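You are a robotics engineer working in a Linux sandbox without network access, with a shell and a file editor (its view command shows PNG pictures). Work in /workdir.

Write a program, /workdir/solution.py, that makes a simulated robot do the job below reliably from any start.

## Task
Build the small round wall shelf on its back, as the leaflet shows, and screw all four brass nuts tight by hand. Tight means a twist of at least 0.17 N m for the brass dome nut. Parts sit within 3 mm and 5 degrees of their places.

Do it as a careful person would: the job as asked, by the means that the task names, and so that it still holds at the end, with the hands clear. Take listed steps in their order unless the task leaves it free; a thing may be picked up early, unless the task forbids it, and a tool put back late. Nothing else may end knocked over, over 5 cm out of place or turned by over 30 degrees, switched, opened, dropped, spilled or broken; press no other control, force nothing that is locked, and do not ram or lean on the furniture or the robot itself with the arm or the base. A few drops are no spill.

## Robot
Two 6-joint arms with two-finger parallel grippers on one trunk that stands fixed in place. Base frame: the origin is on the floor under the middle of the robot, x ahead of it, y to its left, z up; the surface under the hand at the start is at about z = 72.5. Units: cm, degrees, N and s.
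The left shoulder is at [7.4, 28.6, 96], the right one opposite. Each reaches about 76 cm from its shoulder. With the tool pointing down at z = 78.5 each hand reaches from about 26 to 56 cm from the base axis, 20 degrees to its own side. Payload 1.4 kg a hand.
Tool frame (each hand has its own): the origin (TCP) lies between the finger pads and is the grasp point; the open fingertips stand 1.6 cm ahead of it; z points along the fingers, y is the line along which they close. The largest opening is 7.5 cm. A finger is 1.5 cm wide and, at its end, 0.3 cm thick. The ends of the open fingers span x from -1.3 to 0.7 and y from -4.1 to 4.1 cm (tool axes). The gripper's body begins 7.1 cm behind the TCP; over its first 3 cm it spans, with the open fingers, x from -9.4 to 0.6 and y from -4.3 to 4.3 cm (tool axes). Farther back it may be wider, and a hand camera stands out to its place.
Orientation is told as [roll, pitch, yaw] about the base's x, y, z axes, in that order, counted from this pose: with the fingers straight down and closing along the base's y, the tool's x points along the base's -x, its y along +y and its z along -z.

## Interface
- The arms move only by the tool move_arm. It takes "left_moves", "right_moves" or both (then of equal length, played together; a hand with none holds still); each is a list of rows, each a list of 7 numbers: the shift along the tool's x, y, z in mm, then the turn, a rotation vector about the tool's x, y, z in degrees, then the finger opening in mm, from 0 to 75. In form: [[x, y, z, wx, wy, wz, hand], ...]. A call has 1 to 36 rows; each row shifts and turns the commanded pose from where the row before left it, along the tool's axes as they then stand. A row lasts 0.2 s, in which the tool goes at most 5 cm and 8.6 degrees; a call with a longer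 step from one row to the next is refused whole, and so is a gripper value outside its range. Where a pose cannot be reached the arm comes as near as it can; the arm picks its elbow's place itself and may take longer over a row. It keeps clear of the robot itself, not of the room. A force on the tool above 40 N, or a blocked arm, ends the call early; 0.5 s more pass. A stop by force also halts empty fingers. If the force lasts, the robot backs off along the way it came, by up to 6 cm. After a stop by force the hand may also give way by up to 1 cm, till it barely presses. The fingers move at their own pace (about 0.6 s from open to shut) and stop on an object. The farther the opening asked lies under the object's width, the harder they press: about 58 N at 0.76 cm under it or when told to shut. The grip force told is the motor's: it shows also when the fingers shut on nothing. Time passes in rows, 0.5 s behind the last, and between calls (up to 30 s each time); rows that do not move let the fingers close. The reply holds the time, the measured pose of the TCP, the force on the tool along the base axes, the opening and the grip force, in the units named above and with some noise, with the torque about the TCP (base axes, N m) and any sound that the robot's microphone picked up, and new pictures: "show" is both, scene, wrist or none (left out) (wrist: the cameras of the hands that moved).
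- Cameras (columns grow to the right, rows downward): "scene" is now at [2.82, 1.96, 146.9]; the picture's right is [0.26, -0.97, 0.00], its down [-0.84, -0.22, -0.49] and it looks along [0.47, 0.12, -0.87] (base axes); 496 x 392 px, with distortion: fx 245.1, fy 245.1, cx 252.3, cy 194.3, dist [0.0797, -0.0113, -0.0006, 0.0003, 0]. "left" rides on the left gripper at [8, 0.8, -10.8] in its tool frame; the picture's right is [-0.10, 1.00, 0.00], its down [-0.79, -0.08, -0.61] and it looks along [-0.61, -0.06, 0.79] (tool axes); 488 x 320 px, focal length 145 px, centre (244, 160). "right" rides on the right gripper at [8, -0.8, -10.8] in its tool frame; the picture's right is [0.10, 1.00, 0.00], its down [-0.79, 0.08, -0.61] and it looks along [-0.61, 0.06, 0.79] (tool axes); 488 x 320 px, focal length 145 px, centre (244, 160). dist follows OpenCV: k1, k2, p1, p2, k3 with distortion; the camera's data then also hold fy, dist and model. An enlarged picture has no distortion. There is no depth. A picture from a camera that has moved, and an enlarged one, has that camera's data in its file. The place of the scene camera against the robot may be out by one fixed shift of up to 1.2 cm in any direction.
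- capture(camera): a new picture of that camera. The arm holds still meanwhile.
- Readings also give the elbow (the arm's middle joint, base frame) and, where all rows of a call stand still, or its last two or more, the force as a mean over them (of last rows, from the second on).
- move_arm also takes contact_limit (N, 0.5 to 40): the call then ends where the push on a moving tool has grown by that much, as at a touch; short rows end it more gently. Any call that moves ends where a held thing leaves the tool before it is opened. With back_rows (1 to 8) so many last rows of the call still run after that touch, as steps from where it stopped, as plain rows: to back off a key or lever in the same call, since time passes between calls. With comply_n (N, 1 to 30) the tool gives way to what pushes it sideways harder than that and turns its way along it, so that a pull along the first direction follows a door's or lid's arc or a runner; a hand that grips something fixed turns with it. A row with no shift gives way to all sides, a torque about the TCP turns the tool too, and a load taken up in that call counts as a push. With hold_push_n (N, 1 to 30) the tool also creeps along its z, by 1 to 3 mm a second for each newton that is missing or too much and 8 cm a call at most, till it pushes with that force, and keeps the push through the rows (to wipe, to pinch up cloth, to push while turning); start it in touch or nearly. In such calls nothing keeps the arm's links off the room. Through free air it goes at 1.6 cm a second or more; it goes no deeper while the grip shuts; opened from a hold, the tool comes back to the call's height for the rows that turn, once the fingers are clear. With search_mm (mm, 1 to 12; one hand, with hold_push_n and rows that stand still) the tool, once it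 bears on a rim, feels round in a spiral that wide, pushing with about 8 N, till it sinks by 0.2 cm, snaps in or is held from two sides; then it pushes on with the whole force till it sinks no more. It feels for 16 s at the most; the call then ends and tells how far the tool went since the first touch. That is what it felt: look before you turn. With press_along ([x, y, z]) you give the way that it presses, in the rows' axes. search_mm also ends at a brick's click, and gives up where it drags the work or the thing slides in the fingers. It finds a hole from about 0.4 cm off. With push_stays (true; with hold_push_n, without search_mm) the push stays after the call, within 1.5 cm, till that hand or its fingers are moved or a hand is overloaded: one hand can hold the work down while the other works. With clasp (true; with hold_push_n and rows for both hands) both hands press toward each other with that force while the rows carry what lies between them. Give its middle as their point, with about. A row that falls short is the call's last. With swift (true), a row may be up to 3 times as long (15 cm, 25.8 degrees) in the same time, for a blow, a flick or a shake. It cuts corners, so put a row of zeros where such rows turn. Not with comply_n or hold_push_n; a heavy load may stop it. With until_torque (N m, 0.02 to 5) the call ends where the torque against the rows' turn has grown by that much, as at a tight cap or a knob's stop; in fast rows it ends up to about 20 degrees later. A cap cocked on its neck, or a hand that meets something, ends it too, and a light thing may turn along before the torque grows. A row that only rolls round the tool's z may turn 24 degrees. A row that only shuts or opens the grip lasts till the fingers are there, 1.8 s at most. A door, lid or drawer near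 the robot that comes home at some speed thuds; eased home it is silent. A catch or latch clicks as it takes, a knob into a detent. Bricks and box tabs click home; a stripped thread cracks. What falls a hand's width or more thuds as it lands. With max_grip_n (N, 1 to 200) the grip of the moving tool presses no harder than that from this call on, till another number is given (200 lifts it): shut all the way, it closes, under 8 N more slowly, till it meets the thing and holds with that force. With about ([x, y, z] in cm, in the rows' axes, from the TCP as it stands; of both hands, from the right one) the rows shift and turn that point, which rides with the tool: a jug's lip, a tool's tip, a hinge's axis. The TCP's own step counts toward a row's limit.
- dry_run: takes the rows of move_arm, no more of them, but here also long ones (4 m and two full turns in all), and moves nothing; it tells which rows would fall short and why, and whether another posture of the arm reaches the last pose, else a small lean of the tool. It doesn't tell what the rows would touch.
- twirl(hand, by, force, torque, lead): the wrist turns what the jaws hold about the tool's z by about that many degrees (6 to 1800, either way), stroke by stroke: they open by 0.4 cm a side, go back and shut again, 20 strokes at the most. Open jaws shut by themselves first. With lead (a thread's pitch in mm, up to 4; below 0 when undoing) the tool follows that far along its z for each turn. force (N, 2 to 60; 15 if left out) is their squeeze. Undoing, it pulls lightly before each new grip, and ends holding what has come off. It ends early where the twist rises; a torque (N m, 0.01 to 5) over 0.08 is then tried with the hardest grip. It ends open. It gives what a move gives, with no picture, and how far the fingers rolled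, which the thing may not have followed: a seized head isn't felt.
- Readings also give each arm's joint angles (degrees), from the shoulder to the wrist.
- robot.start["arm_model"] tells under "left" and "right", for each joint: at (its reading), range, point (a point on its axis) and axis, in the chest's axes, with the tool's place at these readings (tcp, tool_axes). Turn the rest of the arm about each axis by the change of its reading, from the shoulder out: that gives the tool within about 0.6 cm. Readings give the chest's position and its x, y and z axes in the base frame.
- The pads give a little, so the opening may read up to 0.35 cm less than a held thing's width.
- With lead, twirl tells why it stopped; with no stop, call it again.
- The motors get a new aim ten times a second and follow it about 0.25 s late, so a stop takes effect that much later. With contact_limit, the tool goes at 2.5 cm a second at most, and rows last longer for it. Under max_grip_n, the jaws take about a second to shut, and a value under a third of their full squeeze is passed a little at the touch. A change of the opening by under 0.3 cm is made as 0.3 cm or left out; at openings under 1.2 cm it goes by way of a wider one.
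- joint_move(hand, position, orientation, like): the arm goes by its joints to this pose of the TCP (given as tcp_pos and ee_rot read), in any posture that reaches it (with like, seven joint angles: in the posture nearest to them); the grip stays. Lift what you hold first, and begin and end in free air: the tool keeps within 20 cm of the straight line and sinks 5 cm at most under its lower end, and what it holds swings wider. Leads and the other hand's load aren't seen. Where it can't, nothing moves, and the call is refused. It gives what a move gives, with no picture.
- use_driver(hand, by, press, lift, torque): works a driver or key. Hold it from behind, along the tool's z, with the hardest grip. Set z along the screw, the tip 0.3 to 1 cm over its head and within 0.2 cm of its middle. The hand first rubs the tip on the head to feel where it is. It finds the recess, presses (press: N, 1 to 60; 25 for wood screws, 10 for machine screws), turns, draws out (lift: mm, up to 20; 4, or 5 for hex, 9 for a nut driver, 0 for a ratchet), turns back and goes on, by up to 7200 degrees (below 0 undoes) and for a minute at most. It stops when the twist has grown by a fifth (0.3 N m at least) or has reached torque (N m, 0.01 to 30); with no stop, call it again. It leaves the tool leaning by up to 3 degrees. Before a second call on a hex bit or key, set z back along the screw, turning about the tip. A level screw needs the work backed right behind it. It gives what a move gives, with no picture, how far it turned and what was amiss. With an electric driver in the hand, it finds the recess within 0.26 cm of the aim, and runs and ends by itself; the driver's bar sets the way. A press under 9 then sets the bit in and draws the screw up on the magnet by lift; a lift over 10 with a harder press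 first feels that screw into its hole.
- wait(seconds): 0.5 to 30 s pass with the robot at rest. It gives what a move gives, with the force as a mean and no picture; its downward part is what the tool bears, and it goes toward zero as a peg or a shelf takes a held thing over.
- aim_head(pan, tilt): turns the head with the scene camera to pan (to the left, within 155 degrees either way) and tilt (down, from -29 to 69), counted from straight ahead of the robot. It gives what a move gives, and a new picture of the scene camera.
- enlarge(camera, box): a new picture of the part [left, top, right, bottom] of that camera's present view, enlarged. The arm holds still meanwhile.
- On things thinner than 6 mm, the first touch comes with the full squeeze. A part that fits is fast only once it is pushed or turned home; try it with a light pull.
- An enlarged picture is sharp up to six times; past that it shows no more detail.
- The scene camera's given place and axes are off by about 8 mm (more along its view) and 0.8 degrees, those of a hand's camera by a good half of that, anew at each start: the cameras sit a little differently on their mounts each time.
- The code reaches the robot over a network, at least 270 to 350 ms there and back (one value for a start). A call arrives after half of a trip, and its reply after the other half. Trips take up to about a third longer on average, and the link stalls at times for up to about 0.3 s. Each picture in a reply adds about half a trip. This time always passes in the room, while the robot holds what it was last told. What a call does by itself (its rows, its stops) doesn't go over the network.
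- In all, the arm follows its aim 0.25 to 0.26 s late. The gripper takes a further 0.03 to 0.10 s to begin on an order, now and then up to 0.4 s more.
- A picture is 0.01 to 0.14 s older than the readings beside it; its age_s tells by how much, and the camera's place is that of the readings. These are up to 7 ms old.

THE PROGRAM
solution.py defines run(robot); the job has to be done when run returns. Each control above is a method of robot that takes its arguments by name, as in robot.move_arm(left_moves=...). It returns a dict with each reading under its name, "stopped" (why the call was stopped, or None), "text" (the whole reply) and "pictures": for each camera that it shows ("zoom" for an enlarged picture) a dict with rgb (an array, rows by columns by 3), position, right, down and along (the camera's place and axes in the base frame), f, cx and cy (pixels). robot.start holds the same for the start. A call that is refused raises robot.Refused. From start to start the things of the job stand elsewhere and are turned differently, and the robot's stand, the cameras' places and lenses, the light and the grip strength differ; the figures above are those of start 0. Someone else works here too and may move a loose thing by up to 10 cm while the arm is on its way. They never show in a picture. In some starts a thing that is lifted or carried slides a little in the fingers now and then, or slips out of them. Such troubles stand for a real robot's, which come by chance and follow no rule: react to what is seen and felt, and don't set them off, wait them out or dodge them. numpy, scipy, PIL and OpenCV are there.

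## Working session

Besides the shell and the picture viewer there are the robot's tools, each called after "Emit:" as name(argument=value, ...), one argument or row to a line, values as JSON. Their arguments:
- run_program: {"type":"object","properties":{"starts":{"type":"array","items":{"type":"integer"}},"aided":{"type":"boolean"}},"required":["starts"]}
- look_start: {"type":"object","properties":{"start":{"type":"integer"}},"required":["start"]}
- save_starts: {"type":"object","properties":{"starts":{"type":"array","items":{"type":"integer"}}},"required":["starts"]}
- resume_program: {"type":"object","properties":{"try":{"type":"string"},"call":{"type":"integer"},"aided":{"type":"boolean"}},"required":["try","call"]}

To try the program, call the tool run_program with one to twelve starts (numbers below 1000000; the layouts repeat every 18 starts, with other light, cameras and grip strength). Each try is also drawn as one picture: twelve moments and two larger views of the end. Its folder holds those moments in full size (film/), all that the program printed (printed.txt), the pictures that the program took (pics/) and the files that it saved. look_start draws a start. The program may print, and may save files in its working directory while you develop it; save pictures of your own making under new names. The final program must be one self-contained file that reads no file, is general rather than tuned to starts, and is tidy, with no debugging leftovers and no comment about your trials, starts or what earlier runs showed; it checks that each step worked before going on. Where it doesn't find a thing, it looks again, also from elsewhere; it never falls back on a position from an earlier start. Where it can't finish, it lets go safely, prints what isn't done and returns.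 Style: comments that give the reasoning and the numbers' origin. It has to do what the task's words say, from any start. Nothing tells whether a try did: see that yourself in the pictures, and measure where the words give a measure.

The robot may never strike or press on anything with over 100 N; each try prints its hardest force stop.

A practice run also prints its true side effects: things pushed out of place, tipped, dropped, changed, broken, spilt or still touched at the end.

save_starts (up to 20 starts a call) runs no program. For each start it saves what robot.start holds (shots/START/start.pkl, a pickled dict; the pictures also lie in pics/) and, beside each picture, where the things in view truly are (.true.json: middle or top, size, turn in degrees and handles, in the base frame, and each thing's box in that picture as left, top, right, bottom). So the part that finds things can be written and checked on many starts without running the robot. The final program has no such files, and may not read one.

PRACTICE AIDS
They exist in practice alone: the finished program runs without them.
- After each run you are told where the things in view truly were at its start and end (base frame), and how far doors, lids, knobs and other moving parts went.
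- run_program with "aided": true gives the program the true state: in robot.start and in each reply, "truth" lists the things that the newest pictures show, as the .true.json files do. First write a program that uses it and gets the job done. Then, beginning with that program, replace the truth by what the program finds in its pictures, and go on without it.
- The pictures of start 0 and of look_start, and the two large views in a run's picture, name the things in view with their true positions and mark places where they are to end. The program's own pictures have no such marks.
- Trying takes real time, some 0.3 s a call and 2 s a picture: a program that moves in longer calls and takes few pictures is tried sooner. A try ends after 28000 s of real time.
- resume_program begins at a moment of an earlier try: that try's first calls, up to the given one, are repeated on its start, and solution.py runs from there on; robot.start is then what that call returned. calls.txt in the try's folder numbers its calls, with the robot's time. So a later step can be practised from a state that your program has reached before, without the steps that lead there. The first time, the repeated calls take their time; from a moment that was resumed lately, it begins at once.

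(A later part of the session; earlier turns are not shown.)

```bash
cd /workdir && sed -n 12,92p src/30_arm.py; cat src/40_cell.py
```

```text
CAMERA_ROOM = 8.3       # the robot will not bring a hand's camera within 7 cm of its own arm's middle line
WRIST, WRIST_REACH = np.array([-4.4, 0, -20]), 59   # the wrist in the tool's frame, and a bound on its reach
SHOULDER, ELBOW = np.eye(6)[1:3]    # a degree of the joint that lowers the whole arm, and of the one that folds it
PAD_GIVE = 0.4                      # the opening reads up to 0.35 cm less than the width held
ROW_SHIFT, ROW_TURN = 4.8, 8.3      # just under the limits for a row
# A seven-pointed star for the wrist: 3 degrees push about 1 N sideways, too little to shift the work.
WIGGLE = [3 * np.array([0, 0, 0, np.cos(a), np.sin(a), np.sin(3 * a) / 2]) for a in np.arange(7) * 6 * np.pi / 7]


def joint_turns(axes, degrees):
    return Rotation.from_rotvec(axes * (degrees * DEG)[:, None]).as_matrix()


class Arm:
    """One arm: its kinematics, what the pictures taught about its errors, and its moves."""

    JOINTS = [0, 1, 3, 4, 5, 6]     # the readings list a seventh joint, which is locked

    def __init__(self, robot, side):
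        self.robot, self.side = robot, side
        start = robot.start
        model, chest = start["arm_model"][side], np.array(start["chest position"])
        self.at, self.limits = np.array(model["at"])[self.JOINTS], np.array(model["range"])[self.JOINTS]
        self.pivots = np.array(model["point"])[self.JOINTS] + chest
        self.axes = unit(np.array(model["axis"])[self.JOINTS])
        self.home = pose(model["tcp"] + chest, Rotation.from_matrix(np.transpose(model["tool_axes"])).as_matrix())
        self.opening, self.held, self.held_width, self.taken_from = 7.5, None, 0.0, None
        self.load = None                                # (weight in N, its middle in the tool's frame)
        self.bias = np.zeros(6)                         # the middle of each dead band, as found
        self.band, self.floor = DEAD_BAND.copy(), PULSE_FLOOR.copy()
        self.q = self.command = self.at
        self.adrift = True                              # whether `command` may differ from the robot's
        count = self.error_terms(self.at).shape[1]
        self.error, self.error_cov = np.zeros(count), np.eye(count)
        self.tool = Frame(self.home)
        self.read(start)
        self.view = start["pictures"][side]
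        mount = inverse(self.read_pose(start)) @ camera_pose(self.view)
        self.camera = Frame(mount, spread(0.45, 0.6), self.tool)

    # ---- kinematics

    def chain(self, q):
        """The tool's pose at these joint readings, with a point on each joint's axis and the axis."""
        R, shift, points, axes = np.eye(3), np.zeros(3), [], []
        for point, axis, step in zip(self.pivots, self.axes, joint_turns(self.axes, q - self.at)):
            points.append(R @ point + shift)
            axes.append(R @ axis)
            R, shift = R @ step, shift + R @ (point - step @ point)
        return pose(shift, R) @ self.home, np.array(points), np.array(axes)

    def jacobian(self, q, at=None):
        """The twist at a point (the TCP if none is given) for a degree of each joint."""
        T, points, axes = self.chain(q)
        return np.r_[np.cross(axes, (T[:3, 3] if at is None else at) - points).T, axes.T] * DEG

    def load_torque(self, q):
        if self.load is None:
            return np.zeros(6)
        weight, middle = self.load
        return self.jacobian(q, apply(self.chain(q)[0], middle))[2] / DEG / 100 * weight

    def error_terms(self, q):
        """The ways in which the true tool may differ from the read one, each scaled to its usual size."""
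        T, points, axes = self.chain(q)
        J, R = self.jacobian(q), T[:3, :3]
        # Masses (kg) of elbow, wrist and hand, and how many joints carry each.
        masses = ((points[2], 1.0, 2), (points[3], 1.0, 3), (apply(T, [-4, 0, -10]), 0.8, 6))
        torque = self.load_torque(q) + sum(
            0.1 * mass * np.cross(axes, at - points)[:, 2] * (np.arange(6) < joints) for at, mass, joints in masses)
        base = np.block([[np.eye(3), np.cross(np.eye(3), T[:3, 3] - points[0]).T * DEG], [0 * R, np.eye(3) * DEG]])
        return np.hstack([
            J * 0.12,                                               # what holds only near this posture
            J * 1.5,                                                # zero errors
            J * torque * [0, 0.15, 0.3, 0.8, 0.8, 0.5],             # sag
            J * np.sin(q * DEG) * 0.8, J * np.cos(q * DEG) * 0.8,   # errors that vary round the turn
            np.block([[R * 0.25, 0 * R], [0 * R, R * 0.6 * DEG]]),  # the gripper's seat
            base * [0.9, 0.9, 0.5, 0.6, 0.6, 0.8]])                 # the arm's stand, as the head sees it

    def predict(self, q):
        """Where the tool truly is at these readings, as far as is known."""


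# ---------------------------------------------------------------- knowing where things are

BOARD_Z = TABLE_Z + BOARD_THICK
HEAD_PANS, HEAD_TILT = (6, 14, -2), 56              # each takes in all of the table that the arms can reach
WORK_CENTRE, WORK_HALF = (44, 10), (27, 55)         # that part of the table
PARKED = np.array([-57.7, 19, 82, 77, 90, -17])     # either arm, out to its side and out of the head's view
SEEN = 0.55                                         # share of a thing's edges that shows it is there


def outline_points(*bodies):
    return np.concatenate([apply(body.T, body.shape.edges[::5, 0]) for body in bodies])


def block_points(T, half_x, half_y, height):
    return apply(T, [[x, y, z] for x in (-half_x, half_x) for y in (-half_y, half_y) for z in (0, height)])


class Cell:
    """The robot, its cameras and the things on the table."""

    def __init__(self, robot):
        self.robot = robot
        self.left, self.right = self.arms = Arm(robot, "left"), Arm(robot, "right")
        self.things = []    # what is known exactly enough to fit pictures to
        self.loose = []     # the small parts that still lie about
        self.failures = []  # places where a small part was not to be had

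    def add(self, shape, T, cov=None, parent=None):
        self.things.append(Frame(T, cov, parent, shape))
        return self.things[-1]

    def photo(self, arm=None, points=None, margin=2.0):
        """A picture by an arm's camera, or the head's, enlarged to these points."""
        view, camera = (self.head_view, self.head) if arm is None else (arm.view, arm.camera)
        box = [0, 0, *view["rgb"].shape[1::-1]] if points is None else view_box(view, camera.T, points, margin)
        data = self.robot.enlarge(camera="scene" if arm is None else arm.side, box=box)["pictures"]["zoom"]
        blockers = [PLATE] + [solid for other in self.arms if other is not arm for solid in other.solids()]
        if arm is not None:
            blockers += [placed(solid, arm.tool.T) for solid in gripper_solids(arm.width)]
        return Picture(data, camera, blockers)

    def look(self, arm, pictures, loose=(), coarse=True):
        """Fits the hand's pose, and the `loose` frames, to pictures; returns whether all of them showed.

        If they do not, the search is widened twice; a fit that still fails is undone.
        """
        bodies = self.things + [frame for frame in loose if frame not in self.things]
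        telling = [body for body in bodies if body is not self.board]     # its dark edges are often lost
        free = [arm.tool, *loose]
        before = [(frame.local, frame.cov) for frame in free]
        for wider, slack in ((1, 0), (3, 0.15), (8, 0.4)):
            for frame, (local, cov) in zip(free, before):
                frame.local, frame.cov = local, cov * wider
                if frame.parent is arm.tool:
                    frame.cov = frame.cov + spread([slack, 0.1 * slack, slack], [2 * slack, 15 * slack, 2 * slack])
                elif frame.parent is None and frame is not arm.tool:
                    frame.cov = frame.cov + sliding(slack, 4 * slack)
            result = fit(pictures, bodies, free, self.things, coarse or wider > 1)
            groups = [telling] + [[body for body in bodies if body.rides_on(frame)] for frame in loose]
            if all(support(result, group) > SEEN for group in groups):
                arm.doubt(wider)
                arm.learn()
                return True
        for frame, (local, cov) in zip(free, before):
            frame.local, frame.cov = local, cov
        return False

    # ---- the first look round

    def calibrate_camera(self, arm):
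        """Finds how the hand's camera sits, from the outline of the fingers at two openings."""
        pictures, fingers = [], []
        for opening in (7.0, 2.0):
            arm.set_opening(opening, 4)
            fingers.append(Frame(np.eye(4), parent=arm.tool, shape=fingers_shape(arm.width)))
            pictures.append(self.photo(arm, outline_points(fingers[-1]), 1.0))
            pictures[-1].blockers, pictures[-1].only = [], fingers[-1]
        return support(fit(pictures, fingers, [arm.camera]), fingers) > SEEN

    def find_hoops(self, wide):
        """Both hoops, the one with the rods first, each with its picture."""
        ring = Shape([round_edge(HOOP_THICK * Z, radius, (0, 1), (0, 1)) for radius in (RING_INNER, RING_OUTER)])
        found = []
        for T in search_level(wide, ring, BOARD_Z, WORK_CENTRE, WORK_HALF, [0], 2):
            picture = self.photo(points=block_points(T, 16, 16, 8), margin=1)
            T, = search_level(picture, hoop_shape(False), BOARD_Z, T[:2, 3], (1.5, 1.5), range(-180, 180, 4))
            hoop = Frame(T, shape=hoop_shape(False))
            rods = [Frame(np.eye(4), parent=hoop, shape=rod_shape(rod)) for rod in RODS]
            for bodies, cov in (([hoop], spread([0.8, 0.6, 1.5], [0.7, 0.7, 2])), ([hoop, *rods], spread(0.3, 0.5))):
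                hoop.cov = cov
                result = fit([picture], bodies, [hoop])
            if result[hoop][0] < SEEN:
                raise Trouble("the two hoops were not found")
            found.append((support(result, rods), hoop.T, picture))
        return [item[1:] for item in sorted(found, key=lambda item: -item[0])]

    def find_plank(self, bar, picture, centre, half, yaws):
        """The best fit of one plank standing on edge, clear of the things already known."""
        known = [solid for thing in self.things for solid in thing.solids() if not thing.rides_on(self.board)]
        found = []
        for T in search_level(picture, plank_shape(bar), BOARD_Z, centre, half, yaws, 5):
            plank = Frame(T, spread([0.6, 0.6, 0.02], [0.4, 0.1, 3]), shape=plank_shape(bar))
            if clearance(outline_points(plank), known) > 1:
                found.append((fit([picture], [plank], [plank], self.things)[plank][0], plank))
        return max(found, key=lambda item: item[0], default=(0, None))

    def survey(self, pan):
        """Finds the big parts and the board, and from them the head camera's true place."""
        self.things = []
        self.head_view = self.robot.aim_head(pan=pan, tilt=HEAD_TILT)["pictures"]["scene"]
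        self.head = Frame(camera_pose(self.head_view))
        wide = self.photo()
        (back, back_picture), (front, front_picture) = self.find_hoops(wide)

        # The back hoop lies on the level board: that takes out the camera's errors of height and tilt.
        level = upright([*back[:2, 3], BOARD_Z], heading(back))
        correction = level @ inverse(back)
        self.head.local = correction @ self.head.local
        self.hoop = self.add(hoop_shape(False), level)
        for rod in RODS:
            self.add(rod_shape(rod), np.eye(4), parent=self.hoop)
        front = correction @ front
        self.front = self.add(hoop_shape(True), upright([*front[:2, 3], BOARD_Z + FRONT_HOOP_REST], heading(front)),
                              spread([0.6, 0.6, 0.3], [0.3, 0.3, 1]))
        fit([front_picture], [self.front], [self.front])

        # The board runs through both hoops; the planks stand on it beyond the back hoop.
        along = unit((self.front.T - level)[:2, 3])
        yaw = np.arctan2(-along[0], along[1]) / DEG
        centre = level[:2, 3] - 27 * along
        picture = self.photo(points=block_points(upright([*centre, BOARD_Z], yaw), 17, 13, 8), margin=1)
        pictures = [back_picture, front_picture, picture]
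        self.board = self.add(board_shape(), upright([*(level[:2, 3] + BOARD_OFFSET * along), BOARD_Z], yaw))
        self.add(blocks_shape(), np.eye(4), parent=self.board)
        self.planks = []
        for bar in (0, 1):
            share, plank = self.find_plank(bar, picture, centre, (12, 16), yaw + 90 + np.arange(-24, 25, 6))
            if share < SEEN:
                raise Trouble("a plank was not found")
            self.things.append(plank)
            self.planks.append(plank)
        # Where each big part belongs on the back hoop.
        self.seats = {plank: pose([x, 0, PLANK_SEAT]) for plank, x in zip(self.planks, BAR_X)}
        self.seats[self.front] = pose(FRONT_SEAT * Z)

        free = [self.hoop, self.front, self.board, *self.planks]
        for frame in free:
            frame.cov = sliding(0.1, 0.3)
        self.head.cov = spread(0.3, 0.3)
        for frame in (self.front, *self.planks):
            frame.cov = spread([0.1, 0.1, 0.03], [0.2, 0.1, 0.3])
        fit(pictures, self.things, [self.head, *free], coarse=False)

    def find_again(self):
        """With both arms parked: finds each big part where it was, on its seat, or within 12 cm."""
        for thing in (self.hoop, self.front, *self.planks):
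            if thing.parent is not None:
                continue
            riders = [body for body in self.things if body.rides_on(thing)]
            others = [body for body in self.things if body not in riders]
            centre, yaw, found = thing.T[:2, 3], heading(thing.T), []
            picture = self.photo(points=block_points(pose([*centre, BOARD_Z]), 27, 27, 5), margin=0)
            floors = (BOARD_Z, BOARD_Z + FRONT_HOOP_REST) if thing is self.front else (BOARD_Z,)
            likely = [thing.T] + ([] if thing is self.hoop else [self.hoop.T @ self.seats[thing]])
            for T in itertools.chain(likely, (T for z in floors for T in search_level(
                    picture, thing.shape, z, centre, (12, 12), yaw + np.arange(-48, 49, 4), 3))):
                thing.local = T
                thing.cov = spread([0.4, 0.4, 0.3], [1.5, 1.5, 2]) if thing is self.front else sliding(0.4, 2)
                found.append((support(fit([picture], riders, [thing], others), riders), thing.local))
                if found[-1][0] > 0.75:
                    break
            share, thing.local = max(found, key=lambda item: item[0])
            note('AGAIN %.2f' % share, thing.T[:3, 3], heading(thing.T), 'was', centre, yaw)  #D
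            if share < SEEN:
                raise Trouble("a big part is not to be found")
            thing.cov = sliding(0.2, 0.5)
            fit([self.photo(points=outline_points(*riders), margin=1)], riders, [thing], others)

    def calibrate_arm(self, arm):
        """Finds the arm's errors, which may be 4 cm and 6 degrees, from wide views high above the hoop."""
        side, found = np.sign(arm.pivots[0, 1]), 0
        for x, y, swing, lean in ((-6, 17, -20, 15), (-3, 11, 15, 35), (-8, 12, 0, 5), (-4, 20, -35, 30)):
            point = apply(self.hoop.T, [x, side * y, 22 - 2 * found])
            posture = arm.solve(pose(point, hand_axes(arm.bearing(point)[0] + side * swing, lean)))
            if posture is not None:
                self.travel(arm, posture)
                found += self.look(arm, [self.photo(arm)])
            if found == 2:
                return
        if not found:
            raise Trouble(f"the {arm.side} hand's camera does not show the hoops")

    # ---- the small parts that lie about

    def off_board(self, point):
        """How far a point lies beyond the board's edge; below zero, how far inside it."""
        return (abs(apply(inverse(self.board.T), point)[:2]) - BOARD_HALF).max()

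    def floor_at(self, point):
        return TABLE_Z if self.off_board(point) > 0 else BOARD_Z

    def note_loose(self, picture, near=None):
        """Brings the list of loose parts up to date with a picture, or with its part within 9 cm of a point."""
        def counts(point):
            return near is None or np.linalg.norm((point - near)[:2]) < 9

        def in_plain_view(part):
            points = block_points(pose(part.centre - 0.4 * Z), 1.3, 1.3, 0.8)
            return counts(part.centre) and picture.covers(points).all() and not picture.hides(points, things).any()

        things, found = [thing for thing in self.things if thing is not self.board], []
        for merit, kind, point in colour_spots(picture, self.board.T, things):
            floor = self.floor_at(point)
            point = picture.on_level(picture.project(point), floor + 0.8)
            if counts(point):
                found.append(SmallPart(kind, pose([*point[:2], floor]), merit=merit))
        self.loose = found + [old for old in self.loose if not in_plain_view(old)
                              and all(np.linalg.norm(old.centre - new.centre) > 1.5 for new in found)]
        note('loose', *['%s%.2f(%.1f,%.1f)' % (p.kind[0], p.merit, *p.centre[:2]) for p in self.loose if self.off_board(p.centre) < 3])  #D

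    def identify(self, picture, guess):
        """How the part lies that shows at a guess: standing, on its side or aslant. None if it is no part."""
        def tried(R, height, cov, handicap):
            centre = picture.on_level(picture.project(guess.centre + 0.3 * Z), guess.T[2, 3] + height + 0.15)
            part = SmallPart(guess.kind, pose(centre - 0.15 * Z - guess.height / 2 * R[:, 2], R), cov)
            share, count = fit([picture], [part], [part], self.things + others)[part]
            return (share - handicap if count > 20 else 0), part

        others = [part for part in self.loose if part is not guess]
        results = [tried(np.eye(3), guess.height / 2, spread([0.3, 0.3, 0.05], [0.5, 0.5, 1]), 0)]
        if results[0][0] < 0.78:
            for yaw in range(0, 180 if guess.kind == "spacer" else 360, 30):
                for tilt, cov in ((90, spread([0.3, 0.3, 0.05], [1, 1, 12])), (35, spread(0.35, 12))):
                    results.append(tried(turn(Z * yaw * DEG) @ turn(Y * tilt * DEG), guess.radius, cov, 0.05))
        share, part = max(results, key=lambda result: result[0])
        note('identify', guess.kind, '%.2f tilt %.0f' % (share, part.tilt()), part.centre, part.T[:3, 2])  #D
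        return part if share > SEEN else None

    # ---- getting about

    def big_obstacles(self, arm):
        """What a travelling hand keeps clear of, in bulk."""
        board = self.board.T
        solids = [PLATE, box_solid([-200, -200, 0], [200, 200, BOARD_Z + 2.7]),
                  placed(post_solid(np.zeros(3), RING_OUTER, ROD_TOP + 0.8), self.hoop.T),
                  placed(box_solid([BOARD_HALF[0] + 4, -90, -1], [90, 90, 8]), board),      # what lies behind the board
                  placed(box_solid([BOARD_HALF[0] + 11, -90, -1], [90, 90, 35]), board)]    # the leaflet
        return solids + [plank.solids()[0] for plank in self.planks if plank is not arm.held]

    def near_obstacles(self, but):
        """What a hand at work keeps clear of; rods are thickened so that they cannot slip between its points."""
        solids = [PLATE] + [placed(post_solid(rod_foot(rod), 0.8, ROD_TOP + 0.2), self.hoop.T) for rod in RODS]
        return solids + [solid for thing in self.things + self.loose for solid in thing.solids()
                         if thing is not but and thing is not self.board]

    def route(self, arm, goal, camera_room):
        """Postures up, across and down to a goal, on the lowest way that leaves 2 cm of room."""
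        solids, points = self.big_obstacles(arm), arm.points(max(arm.opening, arm.width))
        routes = []
        for height in (0, *(BOARD_Z + np.array([6, 12.5, 17, 20, 24]))):
            up, down = arm.rise(arm.q, height), arm.rise(goal, height)[::-1]
            across, checked = ([arm.unfolded(q, camera_room) for q in arm.ramp(up[-1], down[0], speed)]
                               for speed in (4.0, 2.0))
            room = min(clearance(apply(arm.predict(q), points), solids) for q in checked)
            routes.append((room, up[1:] + across + down))
            if room > 2:
                break
        note('travel', arm.side, goal, 'room %.1f' % max(r[0] for r in routes))  #D
        return max(routes, key=lambda route: route[0])[1]

    def travel(self, arm, goal):
        """Goes to a posture, over the top of what is in the way, once the other arm is out of it."""
        if goal is None:
            raise Trouble(f"a place is out of the {arm.side} arm's reach")
        for other in self.arms:
            if goal is not PARKED and (other is not arm or (arm.adrift and arm.held is None)):
                self.park(other)
        # Where the robot stops short of its own body, a wider way is tried from there.
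        if not any(arm.follow(self.route(arm, goal, CAMERA_ROOM + more)) for more in (0, 2, 4)):
            raise Trouble(f"the {arm.side} arm was stopped on its way")

    def park(self, arm):
        if abs(arm.q - PARKED).max() > 5:
            self.travel(arm, PARKED)
        if arm.adrift:
            arm.jump(PARKED)
```

```bash
cd /workdir && cat src/45_small.py src/60_nuts.py
```

```text
# ---------------------------------------------------------------- picking up spacers and nuts

PARTS_END = -35                 # where along the board the small parts are laid out
LEANS = range(-40, 46, 5)       # beyond these the gripper's body or its camera meets the board
FINGER_PLAY = 0.55              # between each open finger and a small part
STANDS = 10                     # degrees of tilt up to which a part counts as standing
RELAY_COST = 30                 # a grip more awkward than this is worse than moving the part first
SMALL_WEIGHT = {"spacer": 0.02, "nut": 0.3}     # N, from their sizes in plastic and brass


def tip_corner(lean):
    """The point of the fingertips' edge, a little inside its lower corner, that is aimed at a part."""
    return np.array([0.08 + lean / 120, 0, FINGERTIP])


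def small_grip(part, centre, yaw, lean, standing=True):
    """The hand's pose round a small part's centre; the fingertips end about 1.5 mm above its underside."""
    R = hand_axes(yaw, lean)
    depth = part.height / 2 - 0.27 if standing else 0.45
    return pose(centre - depth * Z - R @ tip_corner(lean), R)


class Grip:
    """A way to hold a small part: the hand's yaw and lean, and the width between the fingers."""

    def __init__(self, part, yaw, lean, width):
        self.part, self.yaw, self.lean, self.width = part, yaw, lean, width
        self.opening = width + 2 * FINGER_PLAY

    @property
    def T(self):
        return small_grip(self.part, self.part.centre, self.yaw, self.lean, self.part.tilt() < STANDS)


class Picker(Cell):
    """Finds the small parts, picks them up and, where that helps, sets them down elsewhere."""

    def room_for(self, arm, T, opening, obstacles):
        """How clear the hand is of everything at a pose near the board, and on its way down to it."""
        points = apply(T, gripper_points(opening, arm.camera.local))
        tips, rest = np.split(points, [TIP_POINTS])
        floors = [box_solid([-200, -200, 0], [200, 200, TABLE_Z]), *self.board.solids()]
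        # The fingertips are steered by sight; the rest of the hand sways, and gets more room.
        return min(clearance(tips, obstacles), 15 * clearance(tips, floors),
                   0.4 * clearance(rest, obstacles), 0.7 * clearance(rest, floors),
                   *(0.5 * clearance(points + lift * Z, [PLATE]) for lift in (0, 3, 6, 9)))

    def awkwardness(self, arm, T, opening, obstacles, least_room):
        """A cost for working at a pose near the board."""
        room = self.room_for(arm, T, opening, obstacles) if arm.may_reach(T) else 0
        if room <= least_room:
            return np.inf
        return arm.strain([T, shifted(T, 3 * Z)]) + 50 * max(0, least_room + 0.7 - room)

    def grips(self, arm, part, lean_costs):
        """The ways in which an arm can take a part with these leans, each with its cost, best first."""
        outward, axis = arm.bearing(part.centre)[0], part.T[:3, 2]
        toward, tilt = np.arctan2(axis[1], axis[0]) / DEG, part.tilt()
        if tilt < STANDS:
            ways = [(outward + k, 2 * part.radius, 0) for k in range(-165, 180, 15)]
        elif tilt < 60:     # the jaws will turn a slanting part square to them
            ways = [(toward + k, 2 * part.radius + 0.7 * abs(np.sin(k * DEG)), 60 * abs(np.sin(k * DEG)))
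                    for k in range(-180, 180, 15)]
        else:               # by its round side, or else by its ends
            ends = NUT_HIGH if part.kind == "nut" else SPACER_HIGH
            ways = [(toward + k, *((ends, 120) if k % 180 else (2 * part.radius, 0))) for k in (-90, 0, 90, 180)]
        options = [(cost + lean_cost + abs(wrapped(yaw - outward)) / 4, Grip(part, yaw, lean, width))
                   for yaw, width, cost in ways for lean, lean_cost in lean_costs.items()]
        obstacles = self.near_obstacles(part)
        return best_first(options, lambda grip: self.awkwardness(arm, grip.T, grip.opening, obstacles, 0.2))

    # ---- finding one

    def view_from_above(self, arm, point, again=0):
        """Brings the hand's camera over a point; asked again, from another side."""
        part, obstacles = SmallPart("nut", pose(point)), self.near_obstacles(None)
        outward = arm.bearing(point)[0]
        liked = outward + (0, 45, -45)[again % 3]
        ways = itertools.product(range(-120, 121, 30), range(-15, 46, 15), (5, 9, 15), (0, 5))
        options = [(abs(swing) / 3 + abs(lean - 15) + 6 * lift + 4 * beyond,
                    small_grip(part, part.centre + lift * Z + beyond * X, liked + swing, lean))
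                   for swing, lean, lift, beyond in ways]
        _, T = cheapest(options, lambda T: self.awkwardness(arm, T, 4.0, obstacles, 0.8))
        if T is not None:
            arm.opening = 4.0
            self.travel(arm, arm.solve(T))
        return T is not None

    def failures_at(self, part):
        return sum(np.linalg.norm(point - part.centre) < 2 for point in self.failures)

    def misgivings(self, part):
        """Grows with how unlikely it is that a coloured patch is a part."""
        return 0.4 * self.failures_at(part) + max(0, self.off_board(part.centre)) / 3 + 3 * max(0, 0.75 - part.merit)

    def searches(self):
        """Looks for the small parts, each time more widely."""
        def head_view(y):
            self.note_loose(self.photo(None, block_points(self.board.T @ pose([0, y, 0]), 19, 15, 1), 0))

        head_view(PARTS_END)
        yield
        for arm in self.arms:
            self.park(arm)
        for y in (-48, 40, 15, -10, PARTS_END):
            head_view(y)
        yield
        for x, y in ((-15, -35), (0, -38), (13, -35), (-15, -18), (0, -20), (13, -18), (-15, 0), (0, 0), (12, 0),
                     (-15, 18), (12, 18)):
            point = apply(self.board.T, [x, y, 0])
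            arm = self.nearest_arm(point)
            if self.view_from_above(arm, point):
                picture = self.photo(arm, [point], 11)
                self.look(arm, [picture])
                self.note_loose(picture, point)
                yield

    def nearest_arm(self, point):
        return min(self.arms, key=lambda arm: arm.bearing(point)[1])

    def candidates(self, kind):
        for _ in self.searches():
            likely = [part for part in self.loose if part.kind == kind and self.misgivings(part) < 1]
            if likely:
                return likely
        return sorted((part for part in self.loose if part.kind == kind), key=self.misgivings)[:1]

    def inspect(self, arm, guess):
        """Looks at a candidate from close by; returns the part as it lies, or None."""
        if not self.view_from_above(arm, guess.T[:3, 3], self.failures_at(guess)):
            return None
        picture = self.photo(arm, [guess.centre], 7)
        self.look(arm, [picture])
        self.note_loose(picture, guess.centre)
        # Under glare its colour may not stand out, though its outline does.
        guess = next((part for part in self.loose
                      if part.kind == guess.kind and np.linalg.norm(part.centre - guess.centre) < 2), guess)
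        part = self.identify(picture, guess)
        if part is not None:
            self.loose = [other for other in self.loose if other is not guess] + [part]
        return part

    # ---- taking it

    def pick(self, arm, grip):
        """Takes a part, looking again on the way down since it may have been moved; returns whether it is held."""
        def seen():
            part.cov = part.cov + sliding(0.03, 1)
            return self.look(arm, [self.photo(arm, [part.centre], 5)], [part])

        part, arm.opening = grip.part, grip.opening
        self.travel(arm, arm.solve(shifted(grip.T, 2.4 * Z)))
        if not seen():
            return False
        arm.settle(shifted(grip.T, 2.4 * Z), (0.2, 0.2, 0.5, 2, 2, 3), FINGERTIP * Z)
        arm.follow(arm.line(shifted(grip.T, 0.1 * Z), 0.8), free=False)
        held = seen()
        if held:
            arm.settle(grip.T, (0.2, 0.2, 0.11, 2, 2, 4), FINGERTIP * Z)
            held = arm.grip(part, grip.width, SMALL_WEIGHT[part.kind], np.zeros(3))
        if not held:
            arm.let_go(grip.opening)
        else:
            self.loose.remove(part)
            part.local[1, 3] -= (inverse(arm.tool.T) @ pose(part.centre))[1, 3]      # the jaws centre it
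            self.look(arm, [self.photo(arm, [part.centre], 5)], [part])
            note('in hand', apply(inverse(arm.tool.T), part.centre), 'height %.2f' % (part.T[2, 3] - BOARD_Z), 'tilt %.1f' % part.tilt())  #D
        arm.lift(2.5)
        return held

    def free_spots(self, part, taker, lean_costs):
        """Clear places on the board from which `taker` could take a part well, with the costs of that."""
        def best_grip(point):
            return next(self.grips(taker, SmallPart(part.kind, pose(point)), lean_costs), (np.inf,))[0]

        obstacles, spots = self.near_obstacles(part), []
        for x, y in itertools.product(np.arange(-14.5, 15, 2.4), np.arange(-44, -10, 2.4)):
            point = apply(self.board.T, [x, y, 0])
            room = min(clearance(point[None] + 0.5 * Z, obstacles),
                       np.linalg.norm((point - self.hoop.T[:3, 3])[:2]) - RING_OUTER)
            if room > 2.4:      # an arm works best about 38 cm from its shoulder, and away from the plate
                spots.append((abs(taker.bearing(point)[1] - 38) - 2 * min(room, 5) + max(0, 27 - point[0]), point))
        spots.sort(key=lambda spot: spot[0])
        return list(itertools.islice(best_first(spots[:24], best_grip), 8))

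    def set_down_pose(self, arm, grip, point):
        """The cost of setting a part down at a point as upright as may be, and the hand's axes placed at that point.

        A part let go within 40 degrees of upright falls on to its base, as it is wider than high.
        """
        part, obstacles, options = grip.part, self.near_obstacles(grip.part), []
        local = inverse(grip.T) @ part.T
        outward = arm.bearing(point)[0]
        for lean in LEANS:
            tilt = part.tilt(hand_axes(0, lean) @ local[:3, 2])
            if part.tilt() > STANDS or lean == grip.lean:
                cost = tilt + 3 * max(0, tilt - 35)
                options += [(cost + abs(swing) / 4, pose(point, hand_axes(outward + swing, lean)))
                            for swing in range(-105, 106, 15)]
        return cheapest(options, lambda T: self.awkwardness(
            arm, self.lowered(arm, part.shape, local, T), grip.opening, obstacles, 0.7))

    @staticmethod
    def lowered(arm, shape, local, T):
        """The hand's pose, turned as T, that has a held part over T's place and just on the board."""
        part = apply(local, shape.edges[:, 0]) @ T[:3, :3].T
        fingers = gripper_points(2.0, arm.camera.local)[:TIP_POINTS] @ T[:3, :3].T
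        lowest = min(part[:, 2].min(), fingers[:, 2].min() - 0.1)
        return shifted(T, -np.r_[part.mean(0)[:2], lowest])

    def relay(self, arm, part, taker, lean_costs):
        """Moves a part to where `taker` can take it with one of the given leans; returns whether it did."""
        def best_spot(grip):
            return cheapest(spots, lambda point: self.set_down_pose(arm, grip, point)[0])

        spots = self.free_spots(part, taker, lean_costs)
        # For a standing part only the lean matters later; for a tilted one, the side it is taken from too.
        sides = 1 if part.tilt() < STANDS else 3
        grips = [way for lean in LEANS for way in itertools.islice(self.grips(arm, part, {lean: abs(lean - 15) / 2}), sides)]
        cost, grip = cheapest(sorted(grips, key=lambda way: way[0])[:16], lambda grip: best_spot(grip)[0])
        if grip is None:
            return False
        _, T = self.set_down_pose(arm, grip, best_spot(grip)[1])
        note('relay', arm.side, 'yaw %.0f lean %d cost %.0f' % (grip.yaw, grip.lean, cost), 'to', T[:3, 3], T[:3, 2])  #D
        if not self.pick(arm, grip):
            return False
        self.travel(arm, arm.solve(shifted(self.lowered(arm, part.shape, part.local, T), 2.4 * Z)))
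        self.look(arm, [self.photo(arm, [T[:3, 3]], 9)], [part])
        arm.follow(arm.line(self.lowered(arm, part.shape, part.local, T), 0.6), free=False)
        arm.let_go(grip.opening)
        arm.lift(3)
        self.loose.append(SmallPart(part.kind, pose(T[:3, 3])))
        return True

    def fetch(self, arm, kind, lean_costs):
        """Ends with a part upright in this arm's fingers, at one of the given leans; returns the grip."""
        def direct(part):
            return next(self.grips(arm, part, lean_costs if part.tilt() < STANDS else {}), (np.inf, None))

        def trouble(option):
            part, cost = option
            return 60 * self.misgivings(part) + min(cost, limit + self.nearest_arm(part.centre).bearing(part.centre)[1] / 10)

        limit = RELAY_COST
        for _ in range(14):
            options = [(part, direct(part)[0]) for part in self.candidates(kind)]
            if not options:
                break
            guess, cost = min(options, key=trouble)
            hand = arm if cost < limit and self.failures_at(guess) % 3 < 2 else self.nearest_arm(guess.centre)
            part = self.inspect(hand, guess)
            cost, grip = direct(part) if part is not None and hand is arm else (np.inf, None)
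            if grip is not None:
                note('direct', arm.side, 'yaw %.0f lean %d cost %.0f' % (grip.yaw, grip.lean, cost))  #D
                if self.pick(arm, grip):
                    return grip
            elif part is not None and self.relay(hand, part, arm, lean_costs):
                limit += 2 * RELAY_COST     # it now lies as well as it can
                continue
            self.failures.append(guess.centre)
        raise Trouble(f"no {kind} could be picked up")


# ---------------------------------------------------------------- screwing the nuts on

PITCH = 0.1                         # an M6 thread
THREAD_START = ROD_TIP - 0.3        # the height at which a nut sits on its rod before it is turned
MOST_TURN = 4500                    # degrees; twice what the 6 mm of thread take
TIGHT = 0.34                        # N m; twice the 0.17 asked for
HOLD_DOWN = 4                       # N on the nut: the thread takes, and the light shelf stays put
NUT_OPENING = 4.2


class Spanner:
    """A hand that swings round a rod to turn its nut. It leans, so the whole arm takes part."""

    def __init__(self, cell, arm, nut, rod, lean, stroke):
        self.cell, self.arm, self.nut, self.rod, (self.first, self.last) = cell, arm, nut, rod, stroke
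        self.height, self.turned = THREAD_START, 0.0
        # The hand's pose round the nut; the fingertips keep 3 mm above the hoop.
        self.around = small_grip(nut, (NUT_SIDE / 2 + 0.15) * Z, 0, lean)

    def yaw(self):
        middle = (self.first + self.last) / 2
        return middle + wrapped(np.arctan2(-self.arm.tool.T[0, 1], self.arm.tool.T[1, 1]) / DEG - middle)

    def nut_at(self, yaw):
        return upright(apply(self.cell.hoop.T, rod_foot(self.rod) + self.height * Z), yaw)

    def arc(self, hold, end, step):
        """Postures, `step` degrees apart, that swing the hand to a yaw with this pose against the nut."""
        path = [self.arm.q]
        for yaw in np.linspace(self.yaw(), end, int(abs(end - self.yaw()) / step) + 2)[1:]:
            q = self.arm.solve(self.nut_at(yaw) @ hold, path[-1])
            path += [] if q is None else [q]
        return path[1:] or path

    def present_hold(self):
        """The hand's pose against the nut as it is: keeping to it strains the shelf least."""
        return inverse(self.nut_at(self.yaw())) @ self.arm.tool.T

    def look(self, wide=False):
        """Finds the hoop and the nut's height anew; returns the gap under the nut."""
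        before = self.cell.hoop.T  #D
        self.cell.note_seated(self.nut, pose(rod_foot(self.rod) + self.height * Z))
        self.nut.cov = spread([0.02, 0.02, 0.15], 0.3)
        self.cell.hoop.cov = self.cell.hoop.cov + sliding(0.04, 0.2)
        self.cell.watch(self.arm, self.nut, wide)
        self.height = max(NUT_SEAT, (self.height + self.nut.local[2, 3]) / 2)
        note('NUT turned %.0f yaw %.0f gap %.2f' % (self.turned, self.yaw(), self.nut.local[2, 3] - NUT_SEAT), 'w %.1f' % self.arm.width, 'hand off', twist_between(self.nut_at(self.yaw()) @ self.around, self.arm.tool.T)[:3], 'hoop', twist_between(before, self.cell.hoop.T)[[0, 1, 5]] / [1, 1, DEG], self.cell.hoop.T[:2, 3], '%.1f' % heading(self.cell.hoop.T))  #D
        return self.nut.local[2, 3] - NUT_SEAT

    def count_turn(self, degrees):
        self.turned += degrees
        self.height = max(NUT_SEAT, self.height - PITCH * degrees / 360)

    def come_back(self):
        """Returns from afar to a nut that has been begun."""
        yaw = (self.first + self.last) / 2
        self.arm.opening = NUT_OPENING
        self.cell.travel(self.arm, self.arm.solve(shifted(self.nut_at(yaw) @ self.around, 3 * Z)))
        self.look(wide=True)
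        self.arm.settle(shifted(self.nut_at(yaw) @ self.around, 3 * Z), (0.3, 0.3, 1, 2, 2, 8), FINGERTIP * Z, tries=3)
        self.arm.follow(self.arm.line(shifted(self.nut_at(yaw) @ self.around, 0.5 * Z), 0.8))

    def go_round(self, yaw):
        """Opens, and takes the hand to a yaw round the nut, on a way 5 mm higher."""
        self.arm.let_go(NUT_OPENING)
        path = self.arc(shifted(self.around, 0.5 * Z), yaw, 14)
        self.arm.follow(path + self.arm.line(self.nut_at(yaw) @ self.around, 0.3, path[-1]), swift=True)
        self.look(wide=True)
        self.arm.settle(self.nut_at(yaw) @ self.around, (0.25, 0.25, 0.2, 2, 2, 8), FINGERTIP * Z, tries=4)

    def shut(self):
        self.arm.set_opening(0)
        if abs(self.arm.width - 2 * NUT_RADIUS) > PAD_GIVE:
            raise Trouble("the fingers miss the nut")

    def stroke(self):
        """Turns the nut clockwise by one stroke; returns whether it ran free."""
        before = self.yaw()
        free = self.arm.follow(self.arc(self.present_hold(), self.last, 7), free=False, push=HOLD_DOWN, until_torque=0.12)
        self.count_turn(before - self.yaw())
        note('STROKE', free, self.arm.moment, self.arm.q)  #D
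        if self.turned < 540 or True:  #D
            self.look(wide=True)  #D
        return free

    def tighten(self):
        """Turns on in small steps; returns whether the nut is now tight.

        The torque that is read includes the joints' friction, so it is first read with open fingers.
        """
        def twist_at(q):
            self.arm.play([self.arm.resting(q)] * 3)
            return self.arm.moment[2]

        start = min(self.first, (self.first + self.last) / 2 + 35)
        self.go_round(start)
        friction = [twist_at(q) for q in self.arc(self.present_hold(), start - 10, 4)][-1]
        self.shut()
        before, hoop_before, twist = self.yaw(), heading(self.cell.hoop.T), 0.0
        for count, q in enumerate(self.arc(self.present_hold(), max(before - 56, self.last), 4)):
            twist = twist_at(q) - friction
            note('TWIST %.0f twist %.2f friction %.2f' % (before - self.yaw(), twist, friction), 'w', self.arm.width)  #D
            # Steep as it is, a twist that has not begun after some steps is still far off.
            if twist > TIGHT or (count > 5 and twist < TIGHT / 3) or count > 10:
                break
        self.count_turn(before - self.yaw())
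        self.arm.let_go(NUT_OPENING)
        gap = self.look(wide=True)
        # It takes more than the twist asked for to turn the whole shelf on the board.
        tight = twist > TIGHT or (twist > TIGHT / 2 and wrapped(hoop_before - heading(self.cell.hoop.T)) > 4)
        if tight and gap > 2 * SEATED:
            raise Trouble("the nut is stuck above the hoop")
        return tight

    def screw_down(self):
        """Runs the nut down and tightens it, and leaves the fingers open round it."""
        for _ in range(80):
            if self.arm.opening > 0:
                self.go_round(self.first)
                self.shut()
            if not self.stroke() and self.tighten():
                return
            self.arm.let_go(NUT_OPENING)
            if self.turned > MOST_TURN:
                break
        raise Trouble("the nut does not get tight")
```

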